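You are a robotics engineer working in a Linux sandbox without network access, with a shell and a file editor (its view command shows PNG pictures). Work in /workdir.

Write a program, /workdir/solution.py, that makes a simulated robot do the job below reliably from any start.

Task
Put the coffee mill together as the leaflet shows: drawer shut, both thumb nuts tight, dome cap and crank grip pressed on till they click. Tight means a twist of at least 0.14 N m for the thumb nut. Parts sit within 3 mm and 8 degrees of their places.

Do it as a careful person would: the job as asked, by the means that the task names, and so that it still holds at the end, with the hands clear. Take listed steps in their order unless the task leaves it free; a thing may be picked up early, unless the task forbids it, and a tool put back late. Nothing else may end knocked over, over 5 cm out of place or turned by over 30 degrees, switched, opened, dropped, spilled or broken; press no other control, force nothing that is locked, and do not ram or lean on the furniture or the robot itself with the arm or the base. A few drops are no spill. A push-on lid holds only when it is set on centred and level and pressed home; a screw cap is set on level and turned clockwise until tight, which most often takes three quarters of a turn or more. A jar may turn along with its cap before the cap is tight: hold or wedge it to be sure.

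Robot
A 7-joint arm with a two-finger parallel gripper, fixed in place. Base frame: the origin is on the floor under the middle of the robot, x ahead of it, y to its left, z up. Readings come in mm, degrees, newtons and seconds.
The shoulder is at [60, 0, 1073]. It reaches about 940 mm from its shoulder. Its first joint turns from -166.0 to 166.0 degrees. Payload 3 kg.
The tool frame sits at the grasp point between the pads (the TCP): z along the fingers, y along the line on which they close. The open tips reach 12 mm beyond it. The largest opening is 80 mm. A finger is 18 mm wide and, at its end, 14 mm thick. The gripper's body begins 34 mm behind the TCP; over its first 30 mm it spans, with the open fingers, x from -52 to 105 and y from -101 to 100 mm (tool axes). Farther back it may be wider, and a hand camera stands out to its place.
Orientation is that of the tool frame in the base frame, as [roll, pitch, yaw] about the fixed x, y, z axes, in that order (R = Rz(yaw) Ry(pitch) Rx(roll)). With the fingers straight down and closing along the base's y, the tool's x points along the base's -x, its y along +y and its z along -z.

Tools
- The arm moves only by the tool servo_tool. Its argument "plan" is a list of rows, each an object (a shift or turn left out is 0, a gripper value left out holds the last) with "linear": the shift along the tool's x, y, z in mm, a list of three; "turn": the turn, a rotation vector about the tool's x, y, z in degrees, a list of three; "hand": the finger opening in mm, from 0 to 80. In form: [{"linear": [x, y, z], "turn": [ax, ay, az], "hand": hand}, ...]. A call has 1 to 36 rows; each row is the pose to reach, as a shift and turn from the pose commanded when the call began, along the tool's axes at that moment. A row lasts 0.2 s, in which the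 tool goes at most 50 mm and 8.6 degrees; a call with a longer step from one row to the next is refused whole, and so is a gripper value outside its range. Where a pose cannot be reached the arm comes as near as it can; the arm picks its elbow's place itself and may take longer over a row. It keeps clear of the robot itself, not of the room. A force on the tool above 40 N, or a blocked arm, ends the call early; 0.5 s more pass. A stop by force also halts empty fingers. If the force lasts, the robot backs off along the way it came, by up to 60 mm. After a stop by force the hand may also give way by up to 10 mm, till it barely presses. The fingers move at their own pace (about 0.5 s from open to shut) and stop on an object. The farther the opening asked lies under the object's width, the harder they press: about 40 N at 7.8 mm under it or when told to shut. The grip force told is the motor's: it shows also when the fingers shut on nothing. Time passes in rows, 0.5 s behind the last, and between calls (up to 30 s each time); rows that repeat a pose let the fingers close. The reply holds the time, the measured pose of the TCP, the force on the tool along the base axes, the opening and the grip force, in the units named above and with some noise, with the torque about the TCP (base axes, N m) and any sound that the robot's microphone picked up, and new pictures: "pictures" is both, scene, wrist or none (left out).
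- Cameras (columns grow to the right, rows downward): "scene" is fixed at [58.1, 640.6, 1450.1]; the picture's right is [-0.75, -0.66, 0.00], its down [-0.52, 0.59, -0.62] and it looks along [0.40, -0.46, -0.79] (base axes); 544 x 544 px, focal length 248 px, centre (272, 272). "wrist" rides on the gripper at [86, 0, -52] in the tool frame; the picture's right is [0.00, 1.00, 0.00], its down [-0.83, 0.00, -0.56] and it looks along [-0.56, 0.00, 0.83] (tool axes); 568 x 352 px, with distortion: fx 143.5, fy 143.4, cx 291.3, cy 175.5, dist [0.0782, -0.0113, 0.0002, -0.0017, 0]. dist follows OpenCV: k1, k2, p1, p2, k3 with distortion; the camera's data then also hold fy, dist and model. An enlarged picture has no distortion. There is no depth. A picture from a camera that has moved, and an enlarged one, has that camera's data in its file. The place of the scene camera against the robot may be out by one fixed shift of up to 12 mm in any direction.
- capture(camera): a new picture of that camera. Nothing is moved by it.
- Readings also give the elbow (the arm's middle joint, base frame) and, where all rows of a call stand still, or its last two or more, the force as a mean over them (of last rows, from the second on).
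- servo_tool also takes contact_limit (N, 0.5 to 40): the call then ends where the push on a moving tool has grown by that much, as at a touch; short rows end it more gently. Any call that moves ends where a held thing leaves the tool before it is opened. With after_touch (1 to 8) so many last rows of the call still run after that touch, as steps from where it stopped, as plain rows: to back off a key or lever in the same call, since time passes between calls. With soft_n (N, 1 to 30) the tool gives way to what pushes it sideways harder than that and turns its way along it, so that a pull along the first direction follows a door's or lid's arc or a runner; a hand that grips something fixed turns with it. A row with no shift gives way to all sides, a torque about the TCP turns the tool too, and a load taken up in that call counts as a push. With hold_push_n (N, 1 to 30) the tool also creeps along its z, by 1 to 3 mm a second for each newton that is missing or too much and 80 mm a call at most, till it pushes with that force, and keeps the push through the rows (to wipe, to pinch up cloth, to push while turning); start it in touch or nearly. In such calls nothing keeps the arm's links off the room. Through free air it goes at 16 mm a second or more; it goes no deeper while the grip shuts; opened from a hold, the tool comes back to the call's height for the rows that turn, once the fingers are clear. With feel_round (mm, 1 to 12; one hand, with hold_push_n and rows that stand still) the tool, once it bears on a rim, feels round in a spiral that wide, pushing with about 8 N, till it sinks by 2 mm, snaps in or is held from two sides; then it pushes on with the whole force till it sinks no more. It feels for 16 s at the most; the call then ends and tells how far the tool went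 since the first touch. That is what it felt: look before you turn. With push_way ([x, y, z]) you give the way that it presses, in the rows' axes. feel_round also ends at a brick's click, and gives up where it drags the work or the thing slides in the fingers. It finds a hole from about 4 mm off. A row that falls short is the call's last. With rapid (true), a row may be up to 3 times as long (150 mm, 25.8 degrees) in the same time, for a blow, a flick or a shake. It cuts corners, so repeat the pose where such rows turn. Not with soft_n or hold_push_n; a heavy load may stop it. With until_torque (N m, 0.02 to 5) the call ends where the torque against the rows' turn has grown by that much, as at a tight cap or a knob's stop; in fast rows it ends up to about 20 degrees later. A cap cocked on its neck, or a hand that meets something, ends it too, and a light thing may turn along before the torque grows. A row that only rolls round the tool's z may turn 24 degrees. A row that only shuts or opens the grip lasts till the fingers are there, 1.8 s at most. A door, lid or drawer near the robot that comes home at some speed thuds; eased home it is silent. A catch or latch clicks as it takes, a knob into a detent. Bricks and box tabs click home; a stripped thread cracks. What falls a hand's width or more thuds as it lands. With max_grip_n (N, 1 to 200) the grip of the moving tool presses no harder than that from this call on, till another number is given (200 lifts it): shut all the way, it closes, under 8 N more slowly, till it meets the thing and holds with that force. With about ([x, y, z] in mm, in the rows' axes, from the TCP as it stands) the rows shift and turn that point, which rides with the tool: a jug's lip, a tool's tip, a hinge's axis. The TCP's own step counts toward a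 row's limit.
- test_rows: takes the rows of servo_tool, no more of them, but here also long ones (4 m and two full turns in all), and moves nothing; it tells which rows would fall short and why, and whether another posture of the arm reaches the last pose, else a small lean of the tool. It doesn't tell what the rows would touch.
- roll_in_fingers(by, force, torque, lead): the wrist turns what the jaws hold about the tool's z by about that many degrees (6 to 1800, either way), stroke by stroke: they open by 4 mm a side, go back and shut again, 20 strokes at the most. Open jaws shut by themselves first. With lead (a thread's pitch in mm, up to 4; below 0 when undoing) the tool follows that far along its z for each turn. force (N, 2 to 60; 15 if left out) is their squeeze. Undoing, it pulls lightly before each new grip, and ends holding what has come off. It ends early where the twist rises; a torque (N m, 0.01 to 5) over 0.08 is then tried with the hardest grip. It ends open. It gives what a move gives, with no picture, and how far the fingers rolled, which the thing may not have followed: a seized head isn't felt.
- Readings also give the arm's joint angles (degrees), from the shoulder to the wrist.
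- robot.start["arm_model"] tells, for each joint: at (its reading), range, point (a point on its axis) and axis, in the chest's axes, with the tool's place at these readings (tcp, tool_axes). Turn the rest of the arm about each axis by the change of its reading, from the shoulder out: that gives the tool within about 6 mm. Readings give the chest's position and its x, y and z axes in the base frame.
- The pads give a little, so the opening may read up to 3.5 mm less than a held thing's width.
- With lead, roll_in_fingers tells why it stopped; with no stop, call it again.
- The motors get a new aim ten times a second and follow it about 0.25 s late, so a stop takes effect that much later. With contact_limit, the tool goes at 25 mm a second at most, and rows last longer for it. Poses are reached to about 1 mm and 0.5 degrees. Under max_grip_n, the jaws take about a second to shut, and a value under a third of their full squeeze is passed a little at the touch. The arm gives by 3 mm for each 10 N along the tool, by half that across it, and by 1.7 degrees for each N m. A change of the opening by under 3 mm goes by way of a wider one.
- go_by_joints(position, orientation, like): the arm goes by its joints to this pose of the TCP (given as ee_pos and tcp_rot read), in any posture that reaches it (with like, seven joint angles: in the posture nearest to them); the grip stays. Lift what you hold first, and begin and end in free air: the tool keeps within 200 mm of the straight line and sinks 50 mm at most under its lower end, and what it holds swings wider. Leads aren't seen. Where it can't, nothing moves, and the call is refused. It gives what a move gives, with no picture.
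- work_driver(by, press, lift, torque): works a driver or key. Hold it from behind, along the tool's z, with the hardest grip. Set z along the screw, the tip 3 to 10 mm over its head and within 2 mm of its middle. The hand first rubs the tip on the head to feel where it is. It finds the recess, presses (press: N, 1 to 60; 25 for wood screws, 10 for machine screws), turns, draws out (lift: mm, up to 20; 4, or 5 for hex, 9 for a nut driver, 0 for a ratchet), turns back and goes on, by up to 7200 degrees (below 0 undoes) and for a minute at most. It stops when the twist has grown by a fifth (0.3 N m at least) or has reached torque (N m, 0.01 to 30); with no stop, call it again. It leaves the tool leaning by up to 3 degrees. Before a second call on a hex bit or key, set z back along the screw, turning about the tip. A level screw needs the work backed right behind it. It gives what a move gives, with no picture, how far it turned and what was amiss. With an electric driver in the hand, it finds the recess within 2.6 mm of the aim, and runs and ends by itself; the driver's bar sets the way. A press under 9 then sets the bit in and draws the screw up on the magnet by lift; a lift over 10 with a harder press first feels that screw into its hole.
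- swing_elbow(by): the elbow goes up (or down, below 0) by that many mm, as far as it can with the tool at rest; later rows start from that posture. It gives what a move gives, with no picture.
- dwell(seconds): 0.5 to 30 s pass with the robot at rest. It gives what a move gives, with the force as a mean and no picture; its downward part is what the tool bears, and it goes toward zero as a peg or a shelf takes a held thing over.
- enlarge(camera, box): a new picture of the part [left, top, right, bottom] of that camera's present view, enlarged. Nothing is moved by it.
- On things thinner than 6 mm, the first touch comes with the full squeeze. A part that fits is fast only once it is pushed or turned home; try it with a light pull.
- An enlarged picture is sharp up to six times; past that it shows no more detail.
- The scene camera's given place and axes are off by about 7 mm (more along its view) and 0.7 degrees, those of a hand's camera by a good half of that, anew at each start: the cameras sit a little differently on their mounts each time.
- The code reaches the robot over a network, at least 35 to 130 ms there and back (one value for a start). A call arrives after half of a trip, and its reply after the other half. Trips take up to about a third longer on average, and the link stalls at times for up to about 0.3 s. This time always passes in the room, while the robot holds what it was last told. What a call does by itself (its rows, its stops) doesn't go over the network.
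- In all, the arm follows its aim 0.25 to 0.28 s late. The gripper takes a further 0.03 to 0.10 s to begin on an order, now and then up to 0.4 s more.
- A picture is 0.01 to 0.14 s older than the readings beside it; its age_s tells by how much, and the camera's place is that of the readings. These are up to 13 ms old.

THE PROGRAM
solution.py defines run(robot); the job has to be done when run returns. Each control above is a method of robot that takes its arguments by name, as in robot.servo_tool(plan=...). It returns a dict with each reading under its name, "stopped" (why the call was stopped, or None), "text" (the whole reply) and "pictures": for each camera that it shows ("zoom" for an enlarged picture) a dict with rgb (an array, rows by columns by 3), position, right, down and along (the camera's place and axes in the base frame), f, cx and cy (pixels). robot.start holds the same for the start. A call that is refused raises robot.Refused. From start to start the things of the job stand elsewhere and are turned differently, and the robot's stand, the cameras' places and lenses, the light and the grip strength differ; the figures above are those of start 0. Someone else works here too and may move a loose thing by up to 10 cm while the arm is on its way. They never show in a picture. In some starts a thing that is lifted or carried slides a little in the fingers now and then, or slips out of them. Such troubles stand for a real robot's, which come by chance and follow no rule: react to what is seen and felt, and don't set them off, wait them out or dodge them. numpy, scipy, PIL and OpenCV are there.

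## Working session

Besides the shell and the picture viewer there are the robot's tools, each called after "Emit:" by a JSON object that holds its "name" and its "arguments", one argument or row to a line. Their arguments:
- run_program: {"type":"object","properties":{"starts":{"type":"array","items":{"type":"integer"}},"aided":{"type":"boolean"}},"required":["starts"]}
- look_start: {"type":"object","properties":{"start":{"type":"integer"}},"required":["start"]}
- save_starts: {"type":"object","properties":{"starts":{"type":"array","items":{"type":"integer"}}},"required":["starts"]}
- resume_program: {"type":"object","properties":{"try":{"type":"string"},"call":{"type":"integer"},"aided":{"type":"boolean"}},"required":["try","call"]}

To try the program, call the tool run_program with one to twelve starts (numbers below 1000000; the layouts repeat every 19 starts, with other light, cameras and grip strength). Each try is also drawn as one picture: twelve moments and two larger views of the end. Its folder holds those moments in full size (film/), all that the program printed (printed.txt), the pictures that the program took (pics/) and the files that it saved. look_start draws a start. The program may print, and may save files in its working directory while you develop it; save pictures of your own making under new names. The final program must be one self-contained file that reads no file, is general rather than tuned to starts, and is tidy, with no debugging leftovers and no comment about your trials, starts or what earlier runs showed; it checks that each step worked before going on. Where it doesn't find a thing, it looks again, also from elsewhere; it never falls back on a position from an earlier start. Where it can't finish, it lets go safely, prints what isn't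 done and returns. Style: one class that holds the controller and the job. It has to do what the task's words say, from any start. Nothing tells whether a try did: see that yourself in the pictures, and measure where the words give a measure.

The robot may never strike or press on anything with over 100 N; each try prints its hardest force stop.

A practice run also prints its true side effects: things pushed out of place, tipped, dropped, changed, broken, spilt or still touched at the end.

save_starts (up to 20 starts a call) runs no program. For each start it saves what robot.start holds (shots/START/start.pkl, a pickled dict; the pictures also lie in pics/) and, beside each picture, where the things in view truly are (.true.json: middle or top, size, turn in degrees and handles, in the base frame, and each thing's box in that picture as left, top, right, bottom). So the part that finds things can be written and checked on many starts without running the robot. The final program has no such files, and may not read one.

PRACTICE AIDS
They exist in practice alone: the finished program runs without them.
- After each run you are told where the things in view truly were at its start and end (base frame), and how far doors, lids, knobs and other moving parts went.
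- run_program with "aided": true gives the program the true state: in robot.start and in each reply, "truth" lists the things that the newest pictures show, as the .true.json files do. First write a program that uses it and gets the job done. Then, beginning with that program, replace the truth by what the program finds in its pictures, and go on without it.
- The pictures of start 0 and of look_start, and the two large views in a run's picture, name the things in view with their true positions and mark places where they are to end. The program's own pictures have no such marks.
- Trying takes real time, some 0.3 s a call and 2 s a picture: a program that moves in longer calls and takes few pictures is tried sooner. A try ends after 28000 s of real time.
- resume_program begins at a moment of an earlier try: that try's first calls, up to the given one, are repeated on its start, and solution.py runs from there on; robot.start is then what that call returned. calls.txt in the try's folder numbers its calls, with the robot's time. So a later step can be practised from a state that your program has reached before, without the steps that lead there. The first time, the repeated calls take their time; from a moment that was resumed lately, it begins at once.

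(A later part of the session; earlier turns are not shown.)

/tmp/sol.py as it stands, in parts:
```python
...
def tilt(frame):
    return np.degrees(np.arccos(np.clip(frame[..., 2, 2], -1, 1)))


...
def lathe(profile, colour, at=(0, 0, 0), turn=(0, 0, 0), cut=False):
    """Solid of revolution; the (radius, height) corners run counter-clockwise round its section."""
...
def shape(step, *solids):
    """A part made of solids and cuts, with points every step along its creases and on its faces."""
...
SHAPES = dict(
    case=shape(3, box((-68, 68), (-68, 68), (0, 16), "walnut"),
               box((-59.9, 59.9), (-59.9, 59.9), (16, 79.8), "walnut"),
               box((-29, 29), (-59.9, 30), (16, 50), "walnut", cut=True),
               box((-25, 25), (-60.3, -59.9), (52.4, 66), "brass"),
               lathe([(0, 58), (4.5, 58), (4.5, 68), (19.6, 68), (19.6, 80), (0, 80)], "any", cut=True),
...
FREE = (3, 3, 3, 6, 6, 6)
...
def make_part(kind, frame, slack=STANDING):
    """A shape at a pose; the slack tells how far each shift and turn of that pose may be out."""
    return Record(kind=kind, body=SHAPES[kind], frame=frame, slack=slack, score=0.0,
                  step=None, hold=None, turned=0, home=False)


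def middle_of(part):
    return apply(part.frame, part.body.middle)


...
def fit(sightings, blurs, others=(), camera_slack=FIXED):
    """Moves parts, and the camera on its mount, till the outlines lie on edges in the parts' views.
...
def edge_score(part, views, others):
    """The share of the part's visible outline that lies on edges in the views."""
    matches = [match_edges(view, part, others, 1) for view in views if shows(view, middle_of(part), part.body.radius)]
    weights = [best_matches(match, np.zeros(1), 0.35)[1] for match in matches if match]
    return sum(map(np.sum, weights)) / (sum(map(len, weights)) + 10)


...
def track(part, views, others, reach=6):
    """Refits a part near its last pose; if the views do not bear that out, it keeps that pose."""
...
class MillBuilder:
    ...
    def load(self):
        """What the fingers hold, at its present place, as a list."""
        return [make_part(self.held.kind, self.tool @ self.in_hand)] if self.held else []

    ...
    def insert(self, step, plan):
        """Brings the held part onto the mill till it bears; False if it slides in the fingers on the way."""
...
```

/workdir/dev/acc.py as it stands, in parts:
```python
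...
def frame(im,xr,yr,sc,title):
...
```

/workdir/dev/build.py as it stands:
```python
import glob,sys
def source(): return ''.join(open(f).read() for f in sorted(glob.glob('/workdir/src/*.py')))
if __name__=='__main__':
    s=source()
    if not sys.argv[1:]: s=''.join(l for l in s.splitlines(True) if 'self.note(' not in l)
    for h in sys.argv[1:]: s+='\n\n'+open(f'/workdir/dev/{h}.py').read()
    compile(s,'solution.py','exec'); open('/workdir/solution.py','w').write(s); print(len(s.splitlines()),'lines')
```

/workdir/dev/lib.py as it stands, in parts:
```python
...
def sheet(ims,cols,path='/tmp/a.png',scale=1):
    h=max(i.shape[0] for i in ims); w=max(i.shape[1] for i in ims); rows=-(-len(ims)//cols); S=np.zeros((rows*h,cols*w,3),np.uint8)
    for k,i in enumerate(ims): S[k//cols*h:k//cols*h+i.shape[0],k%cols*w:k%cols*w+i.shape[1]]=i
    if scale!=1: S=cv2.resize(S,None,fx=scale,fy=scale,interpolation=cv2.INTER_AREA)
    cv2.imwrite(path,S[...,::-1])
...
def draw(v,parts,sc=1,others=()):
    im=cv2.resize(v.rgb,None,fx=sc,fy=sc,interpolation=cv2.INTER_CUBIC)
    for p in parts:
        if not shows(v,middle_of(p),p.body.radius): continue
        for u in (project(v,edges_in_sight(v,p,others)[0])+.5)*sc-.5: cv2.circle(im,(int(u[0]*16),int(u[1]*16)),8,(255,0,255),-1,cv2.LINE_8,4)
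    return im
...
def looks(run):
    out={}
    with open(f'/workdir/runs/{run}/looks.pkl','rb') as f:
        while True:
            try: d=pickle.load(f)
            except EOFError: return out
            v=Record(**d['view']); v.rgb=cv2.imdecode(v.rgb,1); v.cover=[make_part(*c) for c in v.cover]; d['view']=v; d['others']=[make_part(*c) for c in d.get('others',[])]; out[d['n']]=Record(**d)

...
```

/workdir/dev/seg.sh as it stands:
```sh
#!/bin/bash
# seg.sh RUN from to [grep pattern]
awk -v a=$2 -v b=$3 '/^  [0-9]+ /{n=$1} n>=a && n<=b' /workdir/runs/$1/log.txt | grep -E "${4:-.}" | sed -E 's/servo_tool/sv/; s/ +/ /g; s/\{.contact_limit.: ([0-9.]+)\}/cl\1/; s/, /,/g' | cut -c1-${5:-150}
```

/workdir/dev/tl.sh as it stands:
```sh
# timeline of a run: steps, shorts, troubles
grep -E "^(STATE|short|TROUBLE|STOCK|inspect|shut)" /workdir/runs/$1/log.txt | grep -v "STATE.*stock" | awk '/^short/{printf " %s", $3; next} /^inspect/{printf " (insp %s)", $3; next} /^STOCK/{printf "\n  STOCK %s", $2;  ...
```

View /tmp/a.png

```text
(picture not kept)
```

```bash
cd /workdir && cat src/d_fitting.py
```

```text
# ---------------------------------------------------------------- fitting shapes to edges

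FREE = (3, 3, 3, 6, 6, 6)
STANDING = (5, 5, 0.2, 0.02, 0.02, 6)
FIXED = (1e-4,) * 6


def make_part(kind, frame, slack=STANDING):
    """A shape at a pose; the slack tells how far each shift and turn of that pose may be out."""
    return Record(kind=kind, body=SHAPES[kind], frame=frame, slack=slack, score=0.0,
                  step=None, hold=None, turned=0, home=False)


def middle_of(part):
    return apply(part.frame, part.body.middle)


def cloud_of(parts):
    return np.concatenate([np.zeros((0, 3))] + [apply(part.frame, part.body.cloud) for part in parts])


def shows(view, point, radius):
    ahead = (point - view.frame[:3, 3]) @ view.frame[:3, 2]
    if ahead < radius + 20:
        return norm(point - view.frame[:3, 3]) < radius + 100
    return in_picture(view, project(view, point), -radius * view.focal / ahead)


def in_sight(view, points, others):
    """Which points lie in the picture and behind neither the fingers nor other parts."""
    seen = in_picture(view, project(view, points), 4)
    for other in [*others, *view.cover]:
        if seen.any():
            back = inverse(other.frame)
            seen[seen] = ~hidden(other.body, apply(back, points[seen]), apply(back, view.frame[:3, 3]))
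    return seen


def edges_in_sight(view, part, others):
    """Points on the part's visible edges, and the way that each edge runs in the picture."""
    rows = outline(part.body, apply(inverse(part.frame), view.frame[:3, 3])) @ part.frame[:3, :3].T
    points = rows[:, 0] + part.frame[:3, 3]
    seen = in_sight(view, points, [other for other in others if other is not part])
    return points[seen], unit(project(view, points[seen] + 0.1 * rows[seen, 1]) - project(view, points[seen]))


def match_edges(view, part, others, reach):
    """Picture edges across each of the part's edge points, and how part and camera move these."""
    points, along = edges_in_sight(view, part, others)
    if len(points) < 6:
        return None
    across = along[:, ::-1] * [1, -1]
    local = apply(inverse(view.frame), points)
    scale = view.focal / np.median(local[:, 2])
    run = np.arange(-int(reach * scale) - 4, int(reach * scale) + 5)
    pixels = project(view, points)[:, None] + run[:, None] * across[:, None]
    lanes = np.float32([cv2.remap(view.rgb, np.float32(pixels + lane * along[:, None]), None, cv2.INTER_LINEAR,
                                  borderMode=cv2.BORDER_REPLICATE) for lane in range(-2, 3)])
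    slope = norm(ndimage.gaussian_filter1d(lanes.mean(0), 0.9, axis=1, order=1), axis=-1)
    skew = norm(ndimage.gaussian_filter1d(lanes[3:].mean(0) - lanes[:2].mean(0), 0.9, axis=1), axis=-1) / 3
    before, at, after = slope[:, :-2], slope[:, 1:-1], slope[:, 2:]
    peak = (at > before) & (at >= after) & (at > 2 * skew[:, 1:-1]) & (at > 1.5)
    fraction = (before - after) / np.minimum(2 * (before - 2 * at + after), -1e-6)
    pull = np.c_[across, -(across * local[:, :2]).sum(1) / local[:, 2]] * view.focal / local[:, 2:]
    pull_outside = pull @ view.frame[:3, :3].T
    return Record(offsets=run[1:-1] + np.where(peak, fraction, 0), weights=peak * at ** 2 / (at ** 2 + 36), scale=scale,
                  by_part=np.c_[pull_outside, np.radians(np.cross(points - middle_of(part), pull_outside))],
                  by_camera=-np.c_[pull, np.radians(np.cross(local, pull))])


def best_matches(match, shifts, blur):
    """For each edge point, once shifted: the offset and weight of the likeliest edge, and their spread."""
    spread = max(blur * match.scale, 0.7)
    weights = match.weights * np.exp(-0.5 * ((match.offsets - shifts[:, None]) / spread) ** 2)
    best = np.arange(len(weights)), weights.argmax(1)
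    return match.offsets[best], weights[best], spread


def nudge(part, change):
    """Shifts a part and turns it about its middle."""
    middle = pose(part.body.middle)
    part.frame = moved(part.frame @ middle, change[:3], change[3:]) @ inverse(middle)


def fit(sightings, blurs, others=(), camera_slack=FIXED):
    """Moves parts, and the camera on its mount, till the outlines lie on edges in the parts' views.

    Each sighting is a part and its views. The blurs, in mm, tell how far off an edge may be in each round."""
    stiffness = 1 / np.concatenate([part.slack for part, _ in sightings] + [camera_slack]) ** 2
    gone = np.zeros(len(stiffness))
    for blur in blurs:
        matches = [(np.r_[6 * index:6 * index + 6, -6:0], match_edges(view, part, others, 2.5 * blur))
                   for index, (part, views) in enumerate(sightings)
                   for view in views if shows(view, middle_of(part), part.body.radius)]
        change = np.zeros(len(gone))
        for _ in range(5):
            matrix, vector = np.diag(stiffness), -stiffness * gone
            for columns, match in matches:
                if match:
                    slopes = np.c_[match.by_part, match.by_camera]
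                    offsets, weights, spread = best_matches(match, slopes @ change[columns], blur)
                    weighted = slopes.T * weights / (3 * spread) ** 2
                    matrix[np.ix_(columns, columns)] += weighted @ slopes
                    vector[columns] += weighted @ offsets
            change = np.linalg.solve(matrix, vector)
        gone += change
        for (part, _), share in zip(sightings, change.reshape(-1, 6)):
            nudge(part, share)
        for view in {id(view): view for _, views in sightings for view in views}.values():
            view.frame = view.frame @ pose(change[-6:-3], change[-3:])


def edge_score(part, views, others):
    """The share of the part's visible outline that lies on edges in the views."""
    matches = [match_edges(view, part, others, 1) for view in views if shows(view, middle_of(part), part.body.radius)]
    weights = [best_matches(match, np.zeros(1), 0.35)[1] for match in matches if match]
    return sum(map(np.sum, weights)) / (sum(map(len, weights)) + 10)


def slide(part, views, others, changes):
    """Gives the part the best of many small changes of pose; tells how well its outline then fits."""
    changes = np.pad(changes, ((0, 0), (0, 6 - changes.shape[1])))
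    reach = norm(changes[:, :3], axis=1).max() + np.radians(np.abs(changes[:, 3:]).max()) * part.body.radius
    totals, count = np.zeros(len(changes)), 10
    for view in views:
        match = shows(view, middle_of(part), part.body.radius) and match_edges(view, part, others, reach)
        if match:
            near = ndimage.maximum_filter1d(match.weights, 2 * int(0.6 * match.scale) + 1)
            near = ndimage.maximum_filter1d(ndimage.gaussian_filter1d(near, 0.4 * match.scale), 3)
            near -= near.mean(1, keepdims=True)
            columns = np.clip(changes @ match.by_part.T + near.shape[1] / 2, 0, near.shape[1] - 1).astype(int)
            totals += near[np.arange(len(near)), columns].sum(1)
            count += len(near)
    nudge(part, changes[(totals - 1e-3 * norm(changes, axis=1)).argmax()])
    return totals.max() / count
```

```bash
cd /workdir && export OMP_NUM_THREADS=1 OPENBLAS_NUM_THREADS=1; python3 - <<'E'
import glob,re,collections,numpy as np
S=collections.defaultdict(list); SH=collections.defaultdict(list)
for f in sorted(glob.glob('runs/03[4578]_*/log.txt')):
    L=open(f).read().splitlines()
    for i,l in enumerate(L):
        m=re.match(r'\s+track (\d+) (\w+) 1 (\w+) ([\d.]+)',l)
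        if m and i+2<len(L) and "'contact_limit': 4" in L[i+2] and 'track' not in L[i+1] and 'track' not in L[i-1]:
            S[m[2]].append((float(m[4]),f[5:-8],m[1]))
        m=re.match(r'short (\w+) ([-\d.]+)',l)
        if m: SH[m[1]].append(float(m[2]))
for k,v in S.items(): v.sort(); print(k,len(v),'median',v[len(v)//2][0],[(a,b[:3]+b[9:]+':'+c) for a,b,c in v[:7]])
for k,v in SH.items(): print(k,np.percentile(v,[0,5,25,50,75,90,100]).round(1))
E
cat src/a_geometry.py | sed -n 1,200p
```

```text
grip 37 median 0.69 [(0.52, '038406:1028'), (0.6, '037217:2004'), (0.61, '035113:1203'), (0.62, '035108:880'), (0.63, '03415:965'), (0.63, '037219:884'), (0.64, '03414:1853')]
cap 51 median 0.69 [(0.4, '038414:1487'), (0.44, '038411:1097'), (0.55, '037310:934'), (0.57, '035105:1002'), (0.57, '035113:1170'), (0.57, '037218:934'), (0.58, '0345:89')]
case 42 median 0.54 [(0.49, '0345:216'), (0.49, '037310:88'), (0.49, '038406:193'), (0.5, '03412:195'), (0.5, '03414:177'), (0.51, '0345:180'), (0.51, '035114:69')]
drawer 55 median 0.62 [(0.51, '037304:167'), (0.52, '0345:197'), (0.55, '03415:160'), (0.56, '0345:232'), (0.56, '037219:85'), (0.56, '037314:84'), (0.57, '037320:86')]
ring 44 median 0.8 [(0.7, '035105:205'), (0.7, '037320:127'), (0.71, '037318:124'), (0.72, '0345:274'), (0.73, '035105:124'), (0.74, '03414:312'), (0.74, '037219:124')]
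spindle 68 median 0.51 [(0.33, '0344:376'), (0.33, '0344:394'), (0.33, '0344:430'), (0.33, '0344:449'), (0.34, '0344:467'), (0.34, '0344:503'), (0.34, '038414:741')]
hopper 46 median 0.77 [(0.64, '037217:466'), (0.65, '037217:684'), (0.66, '037217:1081'), (0.66, '037217:793'), (0.66, '037217:901'), (0.67, '037217:575'), (0.71, '035114:182')]
nut 93 median 0.74 [(0.42, '0345:742'), (0.53, '0345:722'), (0.56, '03412:1269'), (0.58, '03414:651'), (0.59, '037317:855'), (0.61, '037317:833'), (0.62, '0345:358')]
sleeve 58 median 0.84 [(0.28, '0342:1171'), (0.31, '0342:1226'), (0.32, '0342:1207'), (0.32, '0342:1244'), (0.33, '0342:1189'), (0.78, '0342:1083'), (0.78, '0342:1151')]
wheel 39 median 0.74 [(0.67, '037310:882'), (0.68, '03414:1571'), (0.68, '038406:909'), (0.69, '03414:1649'), (0.69, '037314:717'), (0.71, '0344:1422'), (0.72, '0341:1040')]
crank 41 median 0.57 [(0.48, '037218:834'), (0.52, '0341:1067'), (0.52, '038400:1115'), (0.52, '038406:936'), (0.53, '037310:908'), (0.53, '038403:897'), (0.54, '035106:822')]
drawer [-3.  -2.9 -2.3 -1.9 -1.5 -1.  -0.1]
ring [-0.3 -0.1  0.1  0.3  0.6  0.8 12. ]
spindle [-0.4 -0.3  0.1  0.4  0.7  1.1  8.9]
hopper [-0.2 -0.   0.4 13.2 14.4 14.5 14.8]
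nut [ 5.5  5.7  6.   6.4  8.6 10.1 13.4]
sleeve [-0.2 -0.2  0.1  0.3  0.5  0.7  0.9]
wheel [-1.2 -0.6 -0.3 -0.   0.2  0.4  0.8]
crank [-1.3 -0.8 -0.1  0.2  0.4  0.7  0.8]
cap [-1.9  0.1  0.7  1.1  6.8  9.4 11.7]
grip [-0.6 -0.2  0.3  0.6  1.4 12.7 13.6]
# ---------------------------------------------------------------- rigid motions

UP = np.array([0.0, 0.0, 1.0])


def pose(position=(0, 0, 0), turn=(0, 0, 0)):
    """4 x 4 pose from a position and a rotation vector in degrees."""
    result = np.eye(4)
    result[:3, :3] = Rotation.from_rotvec(np.array(turn, float), degrees=True).as_matrix()
    result[:3, 3] = position
    return result


def inverse(frame):
    return np.linalg.inv(frame)


def apply(frame, points):
    return np.asarray(points, float) @ frame[:3, :3].T + frame[:3, 3]


def moved(frame, shift=(0, 0, 0), turn=(0, 0, 0)):
    """The frame shifted, and turned about its own origin, both along its parent's axes."""
    result = pose(turn=turn) @ frame
    result[:3, 3] = frame[:3, 3] + shift
    return result


def turn_between(start, end):
    """Rotation vector in degrees, along the parent's axes, that takes one frame to the other."""
    return Rotation.from_matrix(end[:3, :3] @ start[:3, :3].T).as_rotvec(degrees=True)


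def turn_onto(source, target):
    """Smallest rotation vector in degrees that takes one unit vector to the other."""
    axis = np.cross(source, target)
    return unit(axis) * np.degrees(np.arctan2(norm(axis), source @ target))


def unit(vectors):
    return vectors / np.maximum(norm(vectors, axis=-1, keepdims=True), 1e-9)


def wrap(angle):
    return (angle + 180) % 360 - 180


def bearing(vector):
    return np.degrees(np.arctan2(vector[..., 1], vector[..., 0]))


def tilt(frame):
    return np.degrees(np.arccos(np.clip(frame[..., 2, 2], -1, 1)))


def lattice(*axes):
    return np.stack(np.meshgrid(*axes, indexing="ij"), -1).reshape(-1, len(axes)).astype(float)


def steps(low, high, step):
    """Middles of equal intervals, about a step long, between two values."""
    count = max(1, round(abs(high - low) / step))
    return low + (np.arange(count) + 0.5) * (high - low) / count


def thin(points, cell):
    """One of the points from each cell of a grid."""
    return points[np.unique(np.floor(points / cell), axis=0, return_index=True)[1]]


# ---------------------------------------------------------------- shapes

def lathe(profile, colour, at=(0, 0, 0), turn=(0, 0, 0), cut=False):
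    """Solid of revolution; the (radius, height) corners run counter-clockwise round its section."""
    corners = np.array(profile, float)
    low = corners[:, 1].min() - 1
    section = np.zeros((int((np.ptp(corners[:, 1]) + 2) * 10), int(corners[:, 0].max() * 10) + 10), np.uint8)
    cv2.fillPoly(section, [np.rint((corners - [0, low]) * 10).astype(np.int32)], 1)
    depth = (ndimage.distance_transform_edt(section) - ndimage.distance_transform_edt(1 - section)) / 10
    along = unit(np.roll(corners, -1, 0) - corners)
    return Record(corners=corners, normals=along[:, ::-1] * [1, -1], depth=depth, low=low,
                  frame=pose(at, turn), colour=colour, cut=cut, half=None)


def box(x, y, z, colour, cut=False):
    spans = np.array([x, y, z], float)
    return Record(half=np.ptp(spans, axis=1) / 2, frame=pose(spans.mean(1)), colour=colour, cut=cut)


def depth_in_solid(solid, points):
    local = (points - solid.frame[:3, 3]) @ solid.frame[:3, :3]
    if solid.half is not None:
        return (solid.half - np.abs(local)).min(-1)
    rows = np.clip((local[..., 2] - solid.low) * 10 + 0.5, 0, solid.depth.shape[0] - 1)
    columns = np.minimum(np.hypot(local[..., 0], local[..., 1]) * 10 + 0.5, solid.depth.shape[1] - 1)
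    return solid.depth[rows.astype(int), columns.astype(int)]


def depth_in(solids, points):
    """How deep the points lie in the material; below zero outside it."""
    depth = np.max([depth_in_solid(solid, points) for solid in solids if not solid.cut], 0)
    for solid in solids:
        if solid.cut:
            depth = np.minimum(depth, -depth_in_solid(solid, points))
    return depth


def revolve(radius, height, angles):
    radius, height, angles = np.broadcast_arrays(radius, height, angles)
    return np.stack([radius * np.cos(angles), radius * np.sin(angles), height], -1)


def solid_creases(solid, step):
    """Rows of point, tangent and both face normals along a solid's creases, in its own frame."""
    if solid.half is None:
        for index, (radius, height) in enumerate(solid.corners):
            if radius > 0:
                angles = steps(0, 2 * np.pi, min(step / radius, 0.5))
                yield (revolve(radius, height, angles), revolve(1.0, 0.0, angles + np.pi / 2),
                       revolve(*solid.normals[index - 1], angles), revolve(*solid.normals[index], angles))
        return
    for axis, first, second in product(range(3), (-1, 1), (-1, 1)):
        along, one, other = np.roll(np.eye(3), -axis, 0) * [[1], [first], [second]]
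        run = steps(-solid.half[axis], solid.half[axis], step)[:, None]
        yield np.broadcast_arrays((one + other) * solid.half + run * along, along, one, other)


def solid_skin(solid, step):
    """Rows of point and normal on a solid's faces, in its own frame."""
    if solid.half is None:
        for start, end, normal in zip(solid.corners, np.roll(solid.corners, -1, 0), solid.normals):
            for share in steps(0, 1, step / norm(end - start)):
                radius, height = start + share * (end - start)
                if radius > 0:
                    angles = steps(0, 2 * np.pi, min(step / radius, 1.0))
                    yield revolve(radius, height, angles), revolve(*normal, angles)
        return
    for axis, side in product(range(3), (-1, 1)):
        spans = [[side * half] if k == axis else steps(-half, half, step) for k, half in enumerate(solid.half)]
        yield np.broadcast_arrays(lattice(*spans), side * np.eye(3)[axis])


def solid_limbs(solid, eye, step):
    """Rows of point and tangent where a round solid's faces turn away from the eye."""
    eye = apply(inverse(solid.frame), eye)
    for start, end, normal in zip(solid.corners, np.roll(solid.corners, -1, 0), solid.normals):
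        if normal[0] > 0.05:
            radius, height = (start + steps(0, 1, step / norm(end - start))[:, None] * (end - start)).T
            cosine = (radius - normal[1] / normal[0] * (eye[2] - height)) / max(np.hypot(*eye[:2]), 1e-6)
            real = np.abs(cosine) < 1
            for side in (-1, 1):
                angles = np.arctan2(eye[1], eye[0]) + side * np.arccos(cosine[real])
                yield revolve(radius[real], height[real], angles), revolve(*unit(end - start), angles)


def gather(solid, pieces):
    """Joins rows of a point and its directions, and carries them into the part's frame."""
    rows = np.concatenate([np.stack(piece, 1) for piece in pieces]) @ solid.frame[:3, :3].T
    rows[:, 0] += solid.frame[:3, 3]
    return rows


def shape(step, *solids):
    """A part made of solids and cuts, with points every step along its creases and on its faces."""
    creases, skin, colours = [], [], []
    for solid in solids:
        rows = gather(solid, solid_creases(solid, step))
        corner = unit(rows[:, 2] + rows[:, 3])
        across = np.cross(rows[:, 1], corner)
        filled = sum(depth_in(solids, rows[:, 0] + 0.5 * way) > 0 for way in (corner, -corner, across, -across))
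        smooth = (rows[:, 2] * rows[:, 3]).sum(1) > 0.8
        creases.append(rows[(filled % 2 == 1) | smooth])
        rows = gather(solid, solid_skin(solid, 2 * step)) * [[1], [-1 if solid.cut else 1]]
        rows = rows[(depth_in(solids, rows[:, 0] + 0.4 * rows[:, 1]) < 0)
                    & (depth_in(solids, rows[:, 0] - 0.4 * rows[:, 1]) > 0)]
        skin.append(rows)
        colours += [solid.colour] * len(rows)
    creases, skin = np.concatenate(creases), np.concatenate(skin)
    low, high = skin[:, 0].min(0), skin[:, 0].max(0)
    middle = (low + high) / 2
    return Record(solids=solids, step=step, creases=creases, skin=skin, colours=np.array(colours),
                  low=low, high=high, middle=middle, radius=norm(skin[:, 0] - middle, axis=1).max(),
                  cloud=thin(np.r_[creases[:, 0], skin[:, 0]], 2.5 * step),
                  round=len(solids) == 1 and solids[0].half is None, outlines={})


def hidden(body, points, eye):
    """Which points the body hides from the eye; all are given in the body's frame."""
    rays = unit(eye - points)
    with np.errstate(divide="ignore", invalid="ignore"):
        bounds = np.stack([(body.low - points) / rays, (body.high - points) / rays])
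    enter = np.maximum(np.nanmax(bounds.min(0), 1), 0.5)
    leave = np.minimum(np.nanmin(bounds.max(0), 1), norm(eye - points, axis=1))
    result = leave > enter
    if result.any():
        length = (leave - enter)[result, None]
        run = enter[result, None] + length * steps(0, 1, 1.5 / length.max())
        samples = points[result, None] + run[..., None] * rays[result, None]
        result[result] = (depth_in(body.solids, samples) > 0.2).any(1)
    return result
```

```bash
cd /workdir && export OMP_NUM_THREADS=1 OPENBLAS_NUM_THREADS=1; cat > dev/capm.py <<'E'
import sys; sys.path.insert(0,'/workdir/dev')
from lib import *
import os
top=[(9.5, 9), (9.1, 9.4), (8.8, 11.1), (7.6, 13.4), (4.8, 16.2), (0, 17.2)]
M=dict(old=[(0,0),(9.5,0)]+top, bore=[(0,7),(3.9,7),(3.9,1),(4.9,0),(9.5,0)]+top, both=[(0,7),(3.9,7),(3.9,1),(4.9,0),(8.6,0),(9.5,0.9)]+top,
       both2=[(0,7),(3.9,7),(3.9,.1),(4.9,-.9),(8.6,-.9),(9.5,0)]+top)
if not os.path.exists('/tmp/caplooks.pkl'):
    D=[]
    for r in sorted(glob.glob('/workdir/runs/03[78]_*')):
        r=os.path.basename(r)
        for n,d in looks(r).items():
            if d.kind=='cap' and (d.tag=='track' and d.after[2,3]<790): 
                v=dict(vars(d.view)); v['cover']=[(o.kind,o.frame) for o in v['cover']]; D.append((r,n,v,d.after,d.slack,[(o.kind,o.frame) for o in d.others],[t for t in d.truth if t['name']=='dome cap']))
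    pickle.dump(D,open('/tmp/caplooks.pkl','wb'))
D=pickle.load(open('/tmp/caplooks.pkl','rb'))
B={k:shape(1,lathe(p,'steel')) for k,p in M.items()}
for r,n,v,f,sl,oth,t in D[::2]+[d for d in D if tilt(d[3])>100]:
    v=Record(**v); v.cover=[make_part(*c) for c in v.cover]; oth=[make_part(*c) for c in oth]; print(r[9:],n,t and t[0]['tilt'],end=' ')
    for k in B:
        SHAPES['cap']=B[k]; p=make_part('cap',f,sl); track(p,[v],oth,2); print(k,f'{p.score:.2f}',t and (t[0]['centre']-middle_of(p))[:2].round(1),end=' ')
    print(t and t[0]['foot_top_z'])
E
python3 dev/capm.py
```

```text
213 922 0 old 0.74 [-0.8 -1.3] bore 0.74 [-0.8 -1.3] both 0.73 [-0.9 -1.1] both2 0.74 [-0.8 -1.3] [754.0, 771.0]
217 1947 0 old 0.64 [-0.7 -0.1] bore 0.64 [-0.7 -0.1] both 0.64 [-0.7 -0.1] both2 0.64 [-0.7 -0.1] [740.0, 757.0]
218 934 0 old 0.59 [ 0.2 -0.3] bore 0.59 [ 0.2 -0.3] both 0.57 [ 0.2 -0.4] both2 0.59 [ 0.2 -0.3] [740.0, 757.0]
219 771 0 old 0.72 [-1.3 -1.1] bore 0.72 [-1.3 -1.1] both 0.74 [-0.9 -0.7] both2 0.72 [-1.3 -1.1] [740.0, 757.0]
304 914 0 old 0.70 [ 0.4 -1.1] bore 0.70 [ 0.4 -1.1] both 0.69 [ 0.2 -0.9] both2 0.70 [ 0.4 -1.1] [740.0, 757.0]
310 934 0 old 0.55 [0.7 0.4] bore 0.55 [0.7 0.4] both 0.55 [0.5 0.5] both2 0.54 [0.7 0.4] [754.0, 771.0]
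314 773 0 old 0.72 [-1.2 -0.9] bore 0.72 [-1.2 -0.9] both 0.70 [-1.1 -0.8] both2 0.72 [-1.2 -0.9] [740.0, 757.0]
315 944 0 old 0.73 [0.8 0.2] bore 0.73 [0.8 0.2] both 0.71 [0.7 0.5] both2 0.73 [0.8 0.2] [754.0, 771.0]
317 1177 0 old 0.75 [-1.  -0.1] bore 0.60 [-1.2 -0.2] both 0.59 [-1.  -0.3] both2 0.61 [-1.5 -0.4] [740.0, 757.0]
317 1300 0 old 0.72 [ 0.6 -1.3] bore 0.72 [ 0.6 -1.3] both 0.63 [-0.2 -0.7] both2 0.74 [ 0.6 -1.3] [740.0, 757.0]
318 1516 0 old 0.68 [-1.5  0.4] bore 0.68 [-1.5  0.4] both 0.68 [-1.5  0.4] both2 0.68 [-1.5  0.4] [740.0, 757.0]
320 809 0 old 0.69 [ 0.8 -1.3] bore 0.69 [ 0.8 -1.3] both 0.66 [ 0.2 -1.1] both2 0.70 [ 0.8 -1.3] [740.0, 757.0]
322 1242 0 old 0.74 [0.3 0.3] bore 0.74 [0.3 0.3] both 0.72 [-0.5 -0.1] both2 0.77 [0.4 0.3] [740.0, 757.0]
400 1217 0 old 0.80 [ 0.1 -0.9] bore 0.80 [ 0.1 -0.9] both 0.76 [ 0.8 -0.6] both2 0.81 [ 0.1 -0.9] [740.0, 757.0]
403 929 0 old 0.71 [ 1.3 -0.4] bore 0.71 [ 1.3 -0.4] both 0.68 [ 0.3 -0.3] both2 0.72 [ 1.4 -0.4] [754.0, 771.0]
406 979 0 old 0.67 [-0.5 -1.9] bore 0.67 [-0.5 -1.9] both 0.66 [-0.5 -1.9] both2 0.69 [-0.6 -1.8] [740.0, 757.0]
408 947 0 old 0.78 [ 0.3 -0.2] bore 0.78 [ 0.3 -0.2] both 0.75 [0.7 0.3] both2 0.80 [ 0.3 -0.2] [740.0, 757.0]
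411 90 0 old 0.60 [ 4.9 -3.3] bore 0.60 [ 4.9 -3.3] both 0.57 [ 2.8 -1.4] both2 0.66 [ 1.8 -0.7] [740.0, 757.0]
411 1097 90 old 0.46 [0.7 0.4] bore 0.46 [0.7 0.4] both 0.44 [0.3 1.2] both2 0.44 [0.6 0.5] [736.0, 763.0]
414 85 0 old 0.73 [ 1.  -0.9] bore 0.73 [ 1.  -0.9] both 0.66 [ 0.3 -0.1] both2 0.73 [ 1.  -0.9] [754.0, 771.0]
414 98 180 old 0.06 [16.9 -2.5] bore 0.06 [16.9 -2.5] both 0.08 [16.9 -2.5] both2 0.07 [17.3 -2.5] [740.0, 757.0]
414 1400 180 old 0.84 [0.  0.8] bore 0.71 [-0.   0.7] both 0.72 [0.2 1.7] both2 0.73 [0.1 1.2] [740.0, 757.0]
414 1487 90 old 0.41 [-0.5 -0.6] bore 0.41 [-0.5 -0.6] both 0.41 [-0.6 -0.4] both2 0.41 [-0.5 -0.6] [738.0, 761.0]
317 1177 0 old 0.75 [-1.  -0.1] bore 0.60 [-1.2 -0.2] both 0.59 [-1.  -0.3] both2 0.61 [-1.5 -0.4] [740.0, 757.0]
414 1396 180 old 0.85 [-0.2  1.1] bore 0.71 [-0.3  1.1] both 0.69 [-0.6  1.8] both2 0.71 [-0.4  1.5] [740.0, 757.0]
414 1400 180 old 0.84 [0.  0.8] bore 0.71 [-0.   0.7] both 0.72 [0.2 1.7] both2 0.73 [0.1 1.2] [740.0, 757.0]
414 1414 90 old 0.05 [-12.1   1.5] bore 0.10 [-12.1   1.5] both 0.10 [-12.1   1.5] both2 0.10 [-11.8   1.8] [738.0, 761.0]
```

```bash
cd /workdir && export OMP_NUM_THREADS=1 OPENBLAS_NUM_THREADS=1; sh dev/tl.sh 037_start317 | cut -c1-150; dev/seg.sh 037_start317 1170 1310 "track.*cap|hold|short|HEARD" 150 | head -20; cat > /tmp/t.py <<'E'
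exec(open('/workdir/dev/capm.py').read().split('for r,n,v,f')[0])
ims=[]
for r,n,v,f,sl,oth,t in D:
    if n in (1177,1396,1400):
        v=Record(**v); v.cover=[make_part(*c) for c in v.cover]
        for k in ('old','both2'):
            SHAPES['cap']=B[k]; p=make_part('cap',f,sl); track(p,[v],[],2); ims.append(draw(v,[p])[::-1,::-1])
sheet(ims,2,scale=.9)
E
python3 /tmp/t.py
```

```text
  STOCK 63
STATE 63 drawer
TROUBLE 91 drawer RuntimeError('the case left the fingers') lose_hold < act < follow < move < site_case < put_on
  STOCK 157
STATE 157 drawer -1.94
shut -0.06 (insp 0.54)
STATE 217 ring 0.43 (insp 0.85)
STATE 247 spindle 0.41 (insp 0.62)
STATE 274 hopper 0.38 (insp 0.79)
STATE 306 nut
TROUBLE 316 nut RuntimeError('the thumb nut left the fingers') lose_hold < act < follow < move < pick_up < put_on
  STOCK 370 nut 0.46/t90 
STATE 370 nut 6.16 (insp 0.76)
STATE 653 nut
TROUBLE 659 nut RuntimeError("something is in the hand's way") creep < grip < pick_up < set_aside < put_on
  STOCK 719 nut 0.46/t89  cap 0.39/t171 
STATE 719 nut
TROUBLE 725 nut RuntimeError("something is in the hand's way") creep < grip < pick_up < set_aside < put_on
  STOCK 790 nut 0.44/t90  cap 0.41/t174 
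STATE 790 nut 7.08 (insp 0.76)
STATE 1092 sleeve 0.21 (insp 0.85)
STATE 1119 wheel 0.14 (insp 0.74)
STATE 1146 crank -0.10 (insp 0.58)
STATE 1173 cap
TROUBLE 1179 cap RuntimeError("something is in the hand's way") creep < grip < pick_up < set_aside < put_on
  STOCK 1233
STATE 1233 cap
TROUBLE 1233 cap RuntimeError('the hand cannot get at the dome cap') plan_aside < set_aside < put_on
  STOCK 1293
STATE 1293 cap 1.06 (insp 0.75)
STATE 1344 grip 0.60 (insp 0.69)
STATE 1380 crank (insp 0.52)
STATE 1384 cap (insp 0.81)
STATE 1425 drawer (insp 0.52)
 track 1177 cap 1 True 0.72 [ 0.61 -0.58 -6.3 ] [-0.39 -0.08 -0.03]
 track 1233 cap 41 True 0.28 [ 0.9 -2.81 1.37] [ 1.95 2.75 -0.01]
 track 1293 cap 46 False 0.02 [0. 0. 0.] [0. 0. 0.]
 track 1297 cap 1 True 0.66 [ 0.04 0. -0.02] [ 0. 0. -0.]
 track 1300 cap 1 True 0.71 [-0.41 0.41 0. ] [ 0. -0. -0.02]
 hold 1304 cap 0.53 [-0.18 -0.08 -0.43] [ 0.01 -0. 0. ] true-est [ 0.2 -0.52 -0.03] tilt 0 0.14
 hold 1308 cap 0.63 [0.04 0.04 0.01] [-0.01 -0. 0. ] true-est [ 0.24 -1.02 -0.8 ] tilt 0 0.10
 hold 1310 cap 0.65 [0.04 0.01 0.01] [-0.02 -0. 0. ] true-est [-0.42 -1.14 -1.16] tilt 0 0.10
```

View /tmp/a.png

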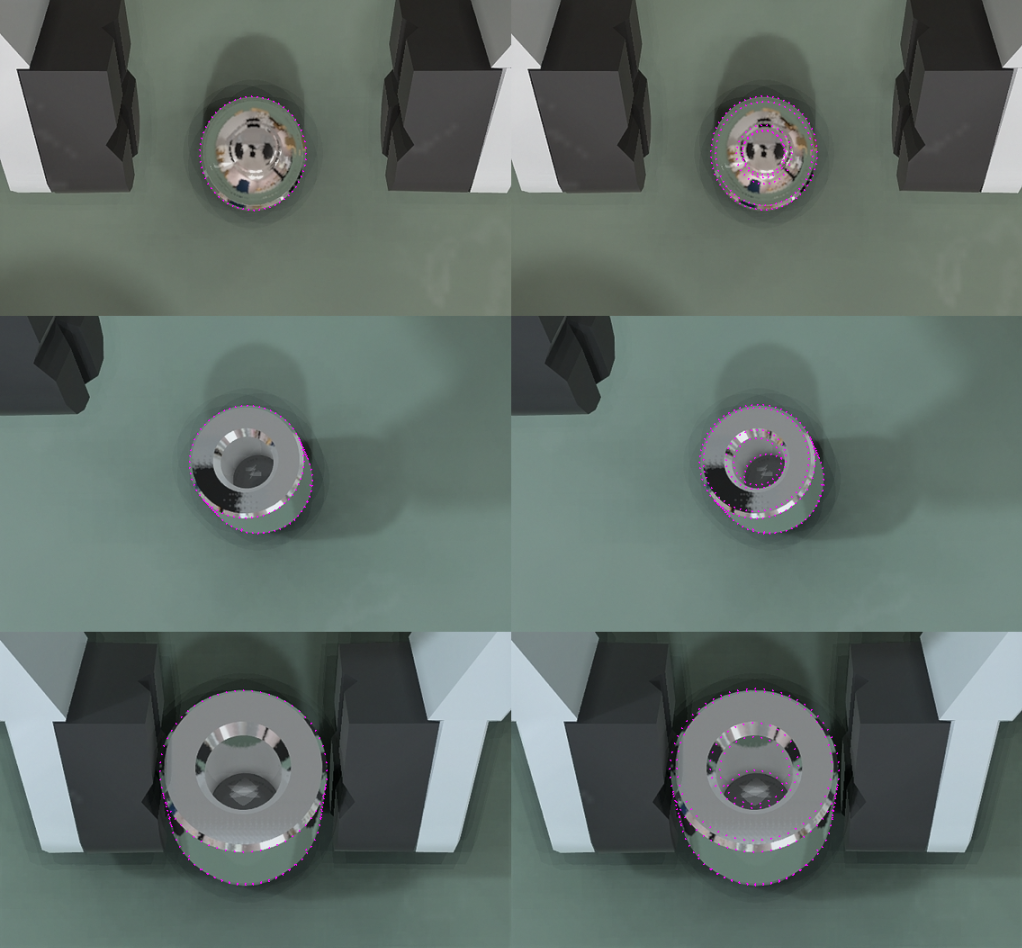

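```bash
cd /workdir && export OMP_NUM_THREADS=1 OPENBLAS_NUM_THREADS=1; cp -r src /tmp/src_038; cat dev/ed.py; cat > /tmp/t.py <<'E'
exec(open('/workdir/dev/capm.py').read().split('for r,n,v,f')[0])
U=[d for d in D if d[1] in (1396,1400)]; V=[]
for d in U:
    v=Record(**d[2]); v.cover=[make_part(*c) for c in v.cover]; V.append(v)
res=[]
for rb,ch,dep,oc in product((4.0,4.15,4.3),(0.9,1.2),(6,7,8,9,10),(0,0.9)):
    SHAPES['cap']=shape(1,lathe([(0,dep),(rb,dep),(rb,ch),(rb+ch,0)]+([(9.5-oc,0),(9.5,oc)] if oc else [(9.5,0)])+top,'steel'))
    p=make_part('cap',U[1][3],FREE); fit([(p,V)],(1,.6,.4,.25)); res.append((edge_score(p,V,[]),rb,ch,dep,oc,p.frame[2,3]))
for r in sorted(res)[::-1][:12]: print(np.round(r,2))
E
python3 /tmp/t.py; cat src/m1_motion.py
```

```text
def sub(p,a,b):
    p='/workdir/'+p; s=open(p).read(); assert s.count(a)==1,(p,s.count(a),a); open(p,'w').write(s.replace(a,b))
def between(p,a,b,new):
    p='/workdir/'+p; s=open(p).read(); i=s.index(a); j=s.index(b,i+1) if b else len(s); open(p,'w').write(s[:i]+new+s[j:])
[  0.4    4.3    0.9    8.     0.   756.81]
[  0.4    4.3    0.9    9.     0.   756.94]
[  0.4    4.3    1.2    8.     0.   756.63]
[  0.4    4.15   1.2    8.     0.   756.69]
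[  0.39   4.15   0.9    8.     0.9  758.72]
[  0.39   4.3    0.9   10.     0.   756.87]
[  0.39   4.3    0.9    7.     0.   756.78]
[  0.39   4.3    1.2    7.     0.   756.73]
[  0.39   4.     1.2    8.     0.   756.54]
[  0.39   4.3    1.2    9.     0.   756.69]
[  0.38   4.15   1.2    7.     0.   756.58]
[  0.38   4.     1.2    7.     0.   756.42]
# ---------------------------------------------------------------- the controller and the job

USUAL_TABLE_HEIGHT = 740
ATTEMPTS = 12
AWKWARD = 10

# Places to look from: along the table, in from its front edge, over it, and the hand's heading and lean.
STATIONS = [(330, 170, 250, 0, 0), (250, 260, 230, 90, -10), (150, 280, 230, 180, -10), (-150, 280, 230, 180, -10),
            (-40, 240, 220, 90, 0), (-260, 160, 250, 0, -10), (-200, 250, 230, -90, 0), (20, 250, 240, -90, -10),
            (40, 170, 250, 0, 10)]
STATION_SHIFTS = [(0, 0, 0, 0, 0), (60, -50, -40, 20, 0), (-70, 20, -20, -20, -5)]

# Ways to cross the table: how far from the wall, how near the shoulder, and whether with the hand upright.
DETOURS = [(), (170, 730), (170, 730, True), (240, 640), (240, 640, True), (330, 500), (330, 500, True)]

# Where to try a part again, beside its line, if it does not go on.
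PECKS = np.r_[np.zeros((2, 3)), revolve(1.3, 0.0, np.radians([0, 180, 60, 240, 120, 300]))]


def require(condition, trouble):
    if not condition:
        raise RuntimeError(trouble)


def name_of(kind):
    return NAMES.get(kind, kind)


class MillBuilder:
    """Finds the parts with the hand camera and fits them in the leaflet's order."""

    def __init__(self, robot):
        self.robot = robot
        self.reading = robot.dwell(seconds=0.5)
        self.shoulder = np.add(robot.start["chest position"], robot.start["arm_model"]["point"][0])
        self.lens = make_view(robot.capture(camera="wrist")["pictures"]["wrist"])
        self.reading_bias = np.zeros(3)
        self.mount = inverse(self.tool) @ self.lens.told
        self.mount_error = np.eye(4)
        self.aim = self.tool
        self.table = self.tone = None
        self.clutter = np.zeros((0, 3))
        self.parts = []
        self.held = self.in_hand = None
        self.shunned = []
        self.station_shifts = cycle(STATION_SHIFTS)
        self.sounds = ""

    # ------------------------------------------------------------ moving

    @property
    def tool(self):
        turn = Rotation.from_euler("xyz", self.reading["tcp_rot"], degrees=True).as_rotvec(degrees=True)
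        return pose(self.reading["ee_pos"] + self.reading_bias, turn)

    def act(self, control, goal=None, **arguments):
        """Calls a control and keeps track of the commanded pose, round which the measured one scatters."""
        self.reading = getattr(self.robot, control)(**arguments)
        self.aim = self.tool
        if goal is not None and not self.reading["stopped"]:
            self.aim = moved(self.tool, 0.7 * np.clip((goal - self.tool)[:3, 3], -0.9, 0.9),
                             0.7 * np.clip(turn_between(self.tool, goal), -0.15, 0.15))
        self.sounds += str(self.reading.get("heard", ""))
        if self.held and self.reading["opening"] < 0.5 * HOLDS[self.held.kind][0]:
            self.lose_hold()
        return self.reading

    def lose_hold(self):
        part, self.held = self.held, None
        self.forget(part)
        raise RuntimeError(f"the {name_of(part.kind)} left the fingers")

    def rows(self, path):
        origin = inverse(self.aim)
        return [dict(linear=(origin @ tool)[:3, 3].tolist(), turn=turn_between(np.eye(4), origin @ tool).tolist())
                for tool in path]

    def wrist_twist(self, tools):
        """How far the last joint is from the middle of its range."""
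        return wrap(heading_of(tools) - bearing(tools[..., :3, 3] - self.shoulder) - 45)

    def wound_heading(self, tool):
        """The tool's heading, counted so that it does not jump within the wrist's range."""
        return self.wrist_twist(tool) + bearing(tool[:3, 3] - self.shoulder) + 45

    def line(self, start, end, step=40, turn_step=7.5):
        """Tool poses on a straight line, turning the way round that the wrist allows."""
        first, last = [np.r_[tool[:3, 3], turn_between(DOWN, pose(turn=-heading_of(tool) * UP) @ tool)[:2],
                             self.wound_heading(tool)] for tool in (start, end)]
        count = int(max(norm((last - first)[:3]) / step, norm((last - first)[3:]) / turn_step)) + 1
        return [pose(row[:3], (0, 0, row[5])) @ pose(turn=(*row[3:5], 0)) @ DOWN
                for row in np.linspace(first, last, count + 1)[1:]]

    def follow(self, path, **options):
        """Runs along tool poses and comes to rest; tells whether nothing stopped the tool."""
        for first in range(0, len(path), 35):
            start, piece = self.aim, path[first:first + 35]
            if self.act("servo_tool", piece[-1], plan=self.rows(piece + piece[-1:]), **options)["stopped"]:
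                return False
            if norm((self.tool - piece[-1])[:3, 3]) > 12 or norm(turn_between(self.tool, piece[-1])) > 3:
                self.shunned.append(path[-1])
                self.act("servo_tool", plan=self.rows(self.line(self.aim, start, 25)[:36]))
                raise RuntimeError("the arm fell short")
        return True

    def move(self, goal, step=40):
        require(self.follow(self.line(self.aim, goal, step)), "the hand met something on its way")

    def feel(self, goal, force, step=2):
        """Moves slowly and stops at a touch; tells whether the way was free."""
        return self.follow(self.line(self.aim, goal, step), contact_limit=force)

    def creep(self, goal, force=4):
        """Moves slowly along a way that should be free; a goal that it cannot come near is shunned from then on."""
        if not self.feel(goal, force, 3) and norm((self.tool - goal)[:3, 3]) > 4:
            self.shunned.append(goal)
            raise RuntimeError("something is in the hand's way")

    def rise(self, height=40):
        self.move(moved(self.aim, height * UP), 10)

    def twist(self, angle, step, **options):
        """Turns the upright tool about its own axis; tells whether nothing stopped it."""
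        angles = np.linspace(0, angle, int(abs(angle) / step) + 2)[1:]
        return self.follow([moved(self.aim, turn=turn * UP) for turn in angles], **options)

    def travel(self, goal):
        for waypoint in self.route(self.aim, goal):
            if norm(waypoint - self.aim) > 2 or norm(turn_between(self.aim, waypoint)) > 1:
                self.move(waypoint, 30 if self.held else 40)
                self.lift_elbow()

    def set_fingers(self, opening):
        self.act("servo_tool", self.aim, plan=[dict(hand=float(min(opening, 80)))] * 3)

    def ease_fingers(self, opening):
        """Narrows the opening in small steps, so as to push what is in the way and not to strike it."""
        openings = np.arange(opening, self.reading["opening"] - 3, 4)[::-1]
        self.act("servo_tool", self.aim, plan=[dict(hand=float(opening)) for opening in openings for _ in range(2)])

    def station(self, along, depth, height, heading, lean):
        """A tool pose over the table, drawn in toward the shoulder where it is out of reach."""
        table = self.table
        along += apply(inverse(table.frame), self.shoulder)[0]
        reach = apply(table.frame, (along, table.low[1] + depth, height)) - self.shoulder
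        reach[:2] *= min(1, 740 / norm(reach[:2]))
        tool = hand_pose(self.shoulder + reach, bearing(reach) + heading, lean)
        return moved(tool, max(0, cloud_of(self.parts)[:, 2].max(initial=0) + 50 - tool[2, 3]) * UP)

    def lift_elbow(self):
        """Brings a drooping elbow back over the line from shoulder to wrist."""
        aside = unit(np.cross(UP, self.posture(self.tool).wrist - self.shoulder))
        if abs((self.reading["elbow"] - self.shoulder) @ aside) > 60:
            self.act("swing_elbow", self.aim, by=300)

    def unwind(self):
        """Gives the arm its plain posture again once the upper arm or the forearm has rolled far."""
        if abs(self.reading["joint angles"][2]) > 45 or abs(self.reading["joint angles"][4]) > 100:
            home = self.station(0, 130, 320, 0, 0)
            with suppress(RuntimeError):
                self.travel(home)
            require(self.tool[2, 3] > cloud_of(self.others())[:, 2].max() + 100, "the arm has no room to unwind")
            self.act("go_by_joints", position=home[:3, 3].tolist(),
                     orientation=Rotation.from_matrix(home[:3, :3]).as_euler("xyz", degrees=True).tolist(),
                     like=[float(bearing(home[:3, 3] - self.shoulder)), -10, 0, 130, 0, 55, 0])
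```

```bash
cd /workdir && export OMP_NUM_THREADS=1 OPENBLAS_NUM_THREADS=1; cat > /tmp/t.py <<'E'
exec(open('/workdir/dev/capm.py').read().split('for r,n,v,f')[0])
U=[d for d in D if d[1] in (1396,1400)]; V=[]
for d in U:
    v=Record(**d[2]); v.cover=[make_part(*c) for c in v.cover]; V.append(v)
res=[]
for rb,ch,dep,oc in product((4.0,4.15,4.3),(0.9,1.2),(6,7,8,9,10),(0,0.8,1.1)):
    SHAPES['cap']=shape(1,lathe([(0,dep),(rb,dep),(rb,ch),(rb+ch,0)]+([(9.5-oc,0),(9.5,oc)] if oc else [(9.5,0)])+top,'steel'))
    sc=[]
    for v,u in zip(V,U):
        p=make_part('cap',u[3],FREE); fit([(p,[v])],(1,.6,.4,.25)); sc+=[edge_score(p,[v],[]),p.frame[2,3]]
    res.append((sc[0]+sc[2],*sc,rb,ch,dep,oc))
for r in sorted(res)[::-1][:10]: print(np.round(r,2))
E
python3 /tmp/t.py
```

```text
[  1.55   0.77 756.7    0.78 756.79   4.3    0.9    8.     0.  ]
[  1.54   0.77 756.56   0.77 756.63   4.3    1.2    8.     0.  ]
[  1.53   0.76 758.49   0.77 758.31   4.3    0.9    9.     0.8 ]
[  1.53   0.76 756.76   0.77 756.64   4.15   1.2    8.     0.  ]
[  1.53   0.77 756.92   0.76 756.91   4.3    0.9    9.     0.  ]
[  1.51   0.75 758.54   0.77 758.28   4.15   1.2    9.     0.8 ]
[  1.51   0.76 758.3    0.75 758.19   4.3    1.2    9.     0.8 ]
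[  1.51   0.74 758.58   0.78 758.49   4.15   0.9    8.     0.8 ]
[  1.51   0.75 758.13   0.76 758.15   4.3    1.2    8.     0.8 ]
[  1.51   0.76 756.61   0.75 756.56   4.15   1.2    7.     0.  ]
```

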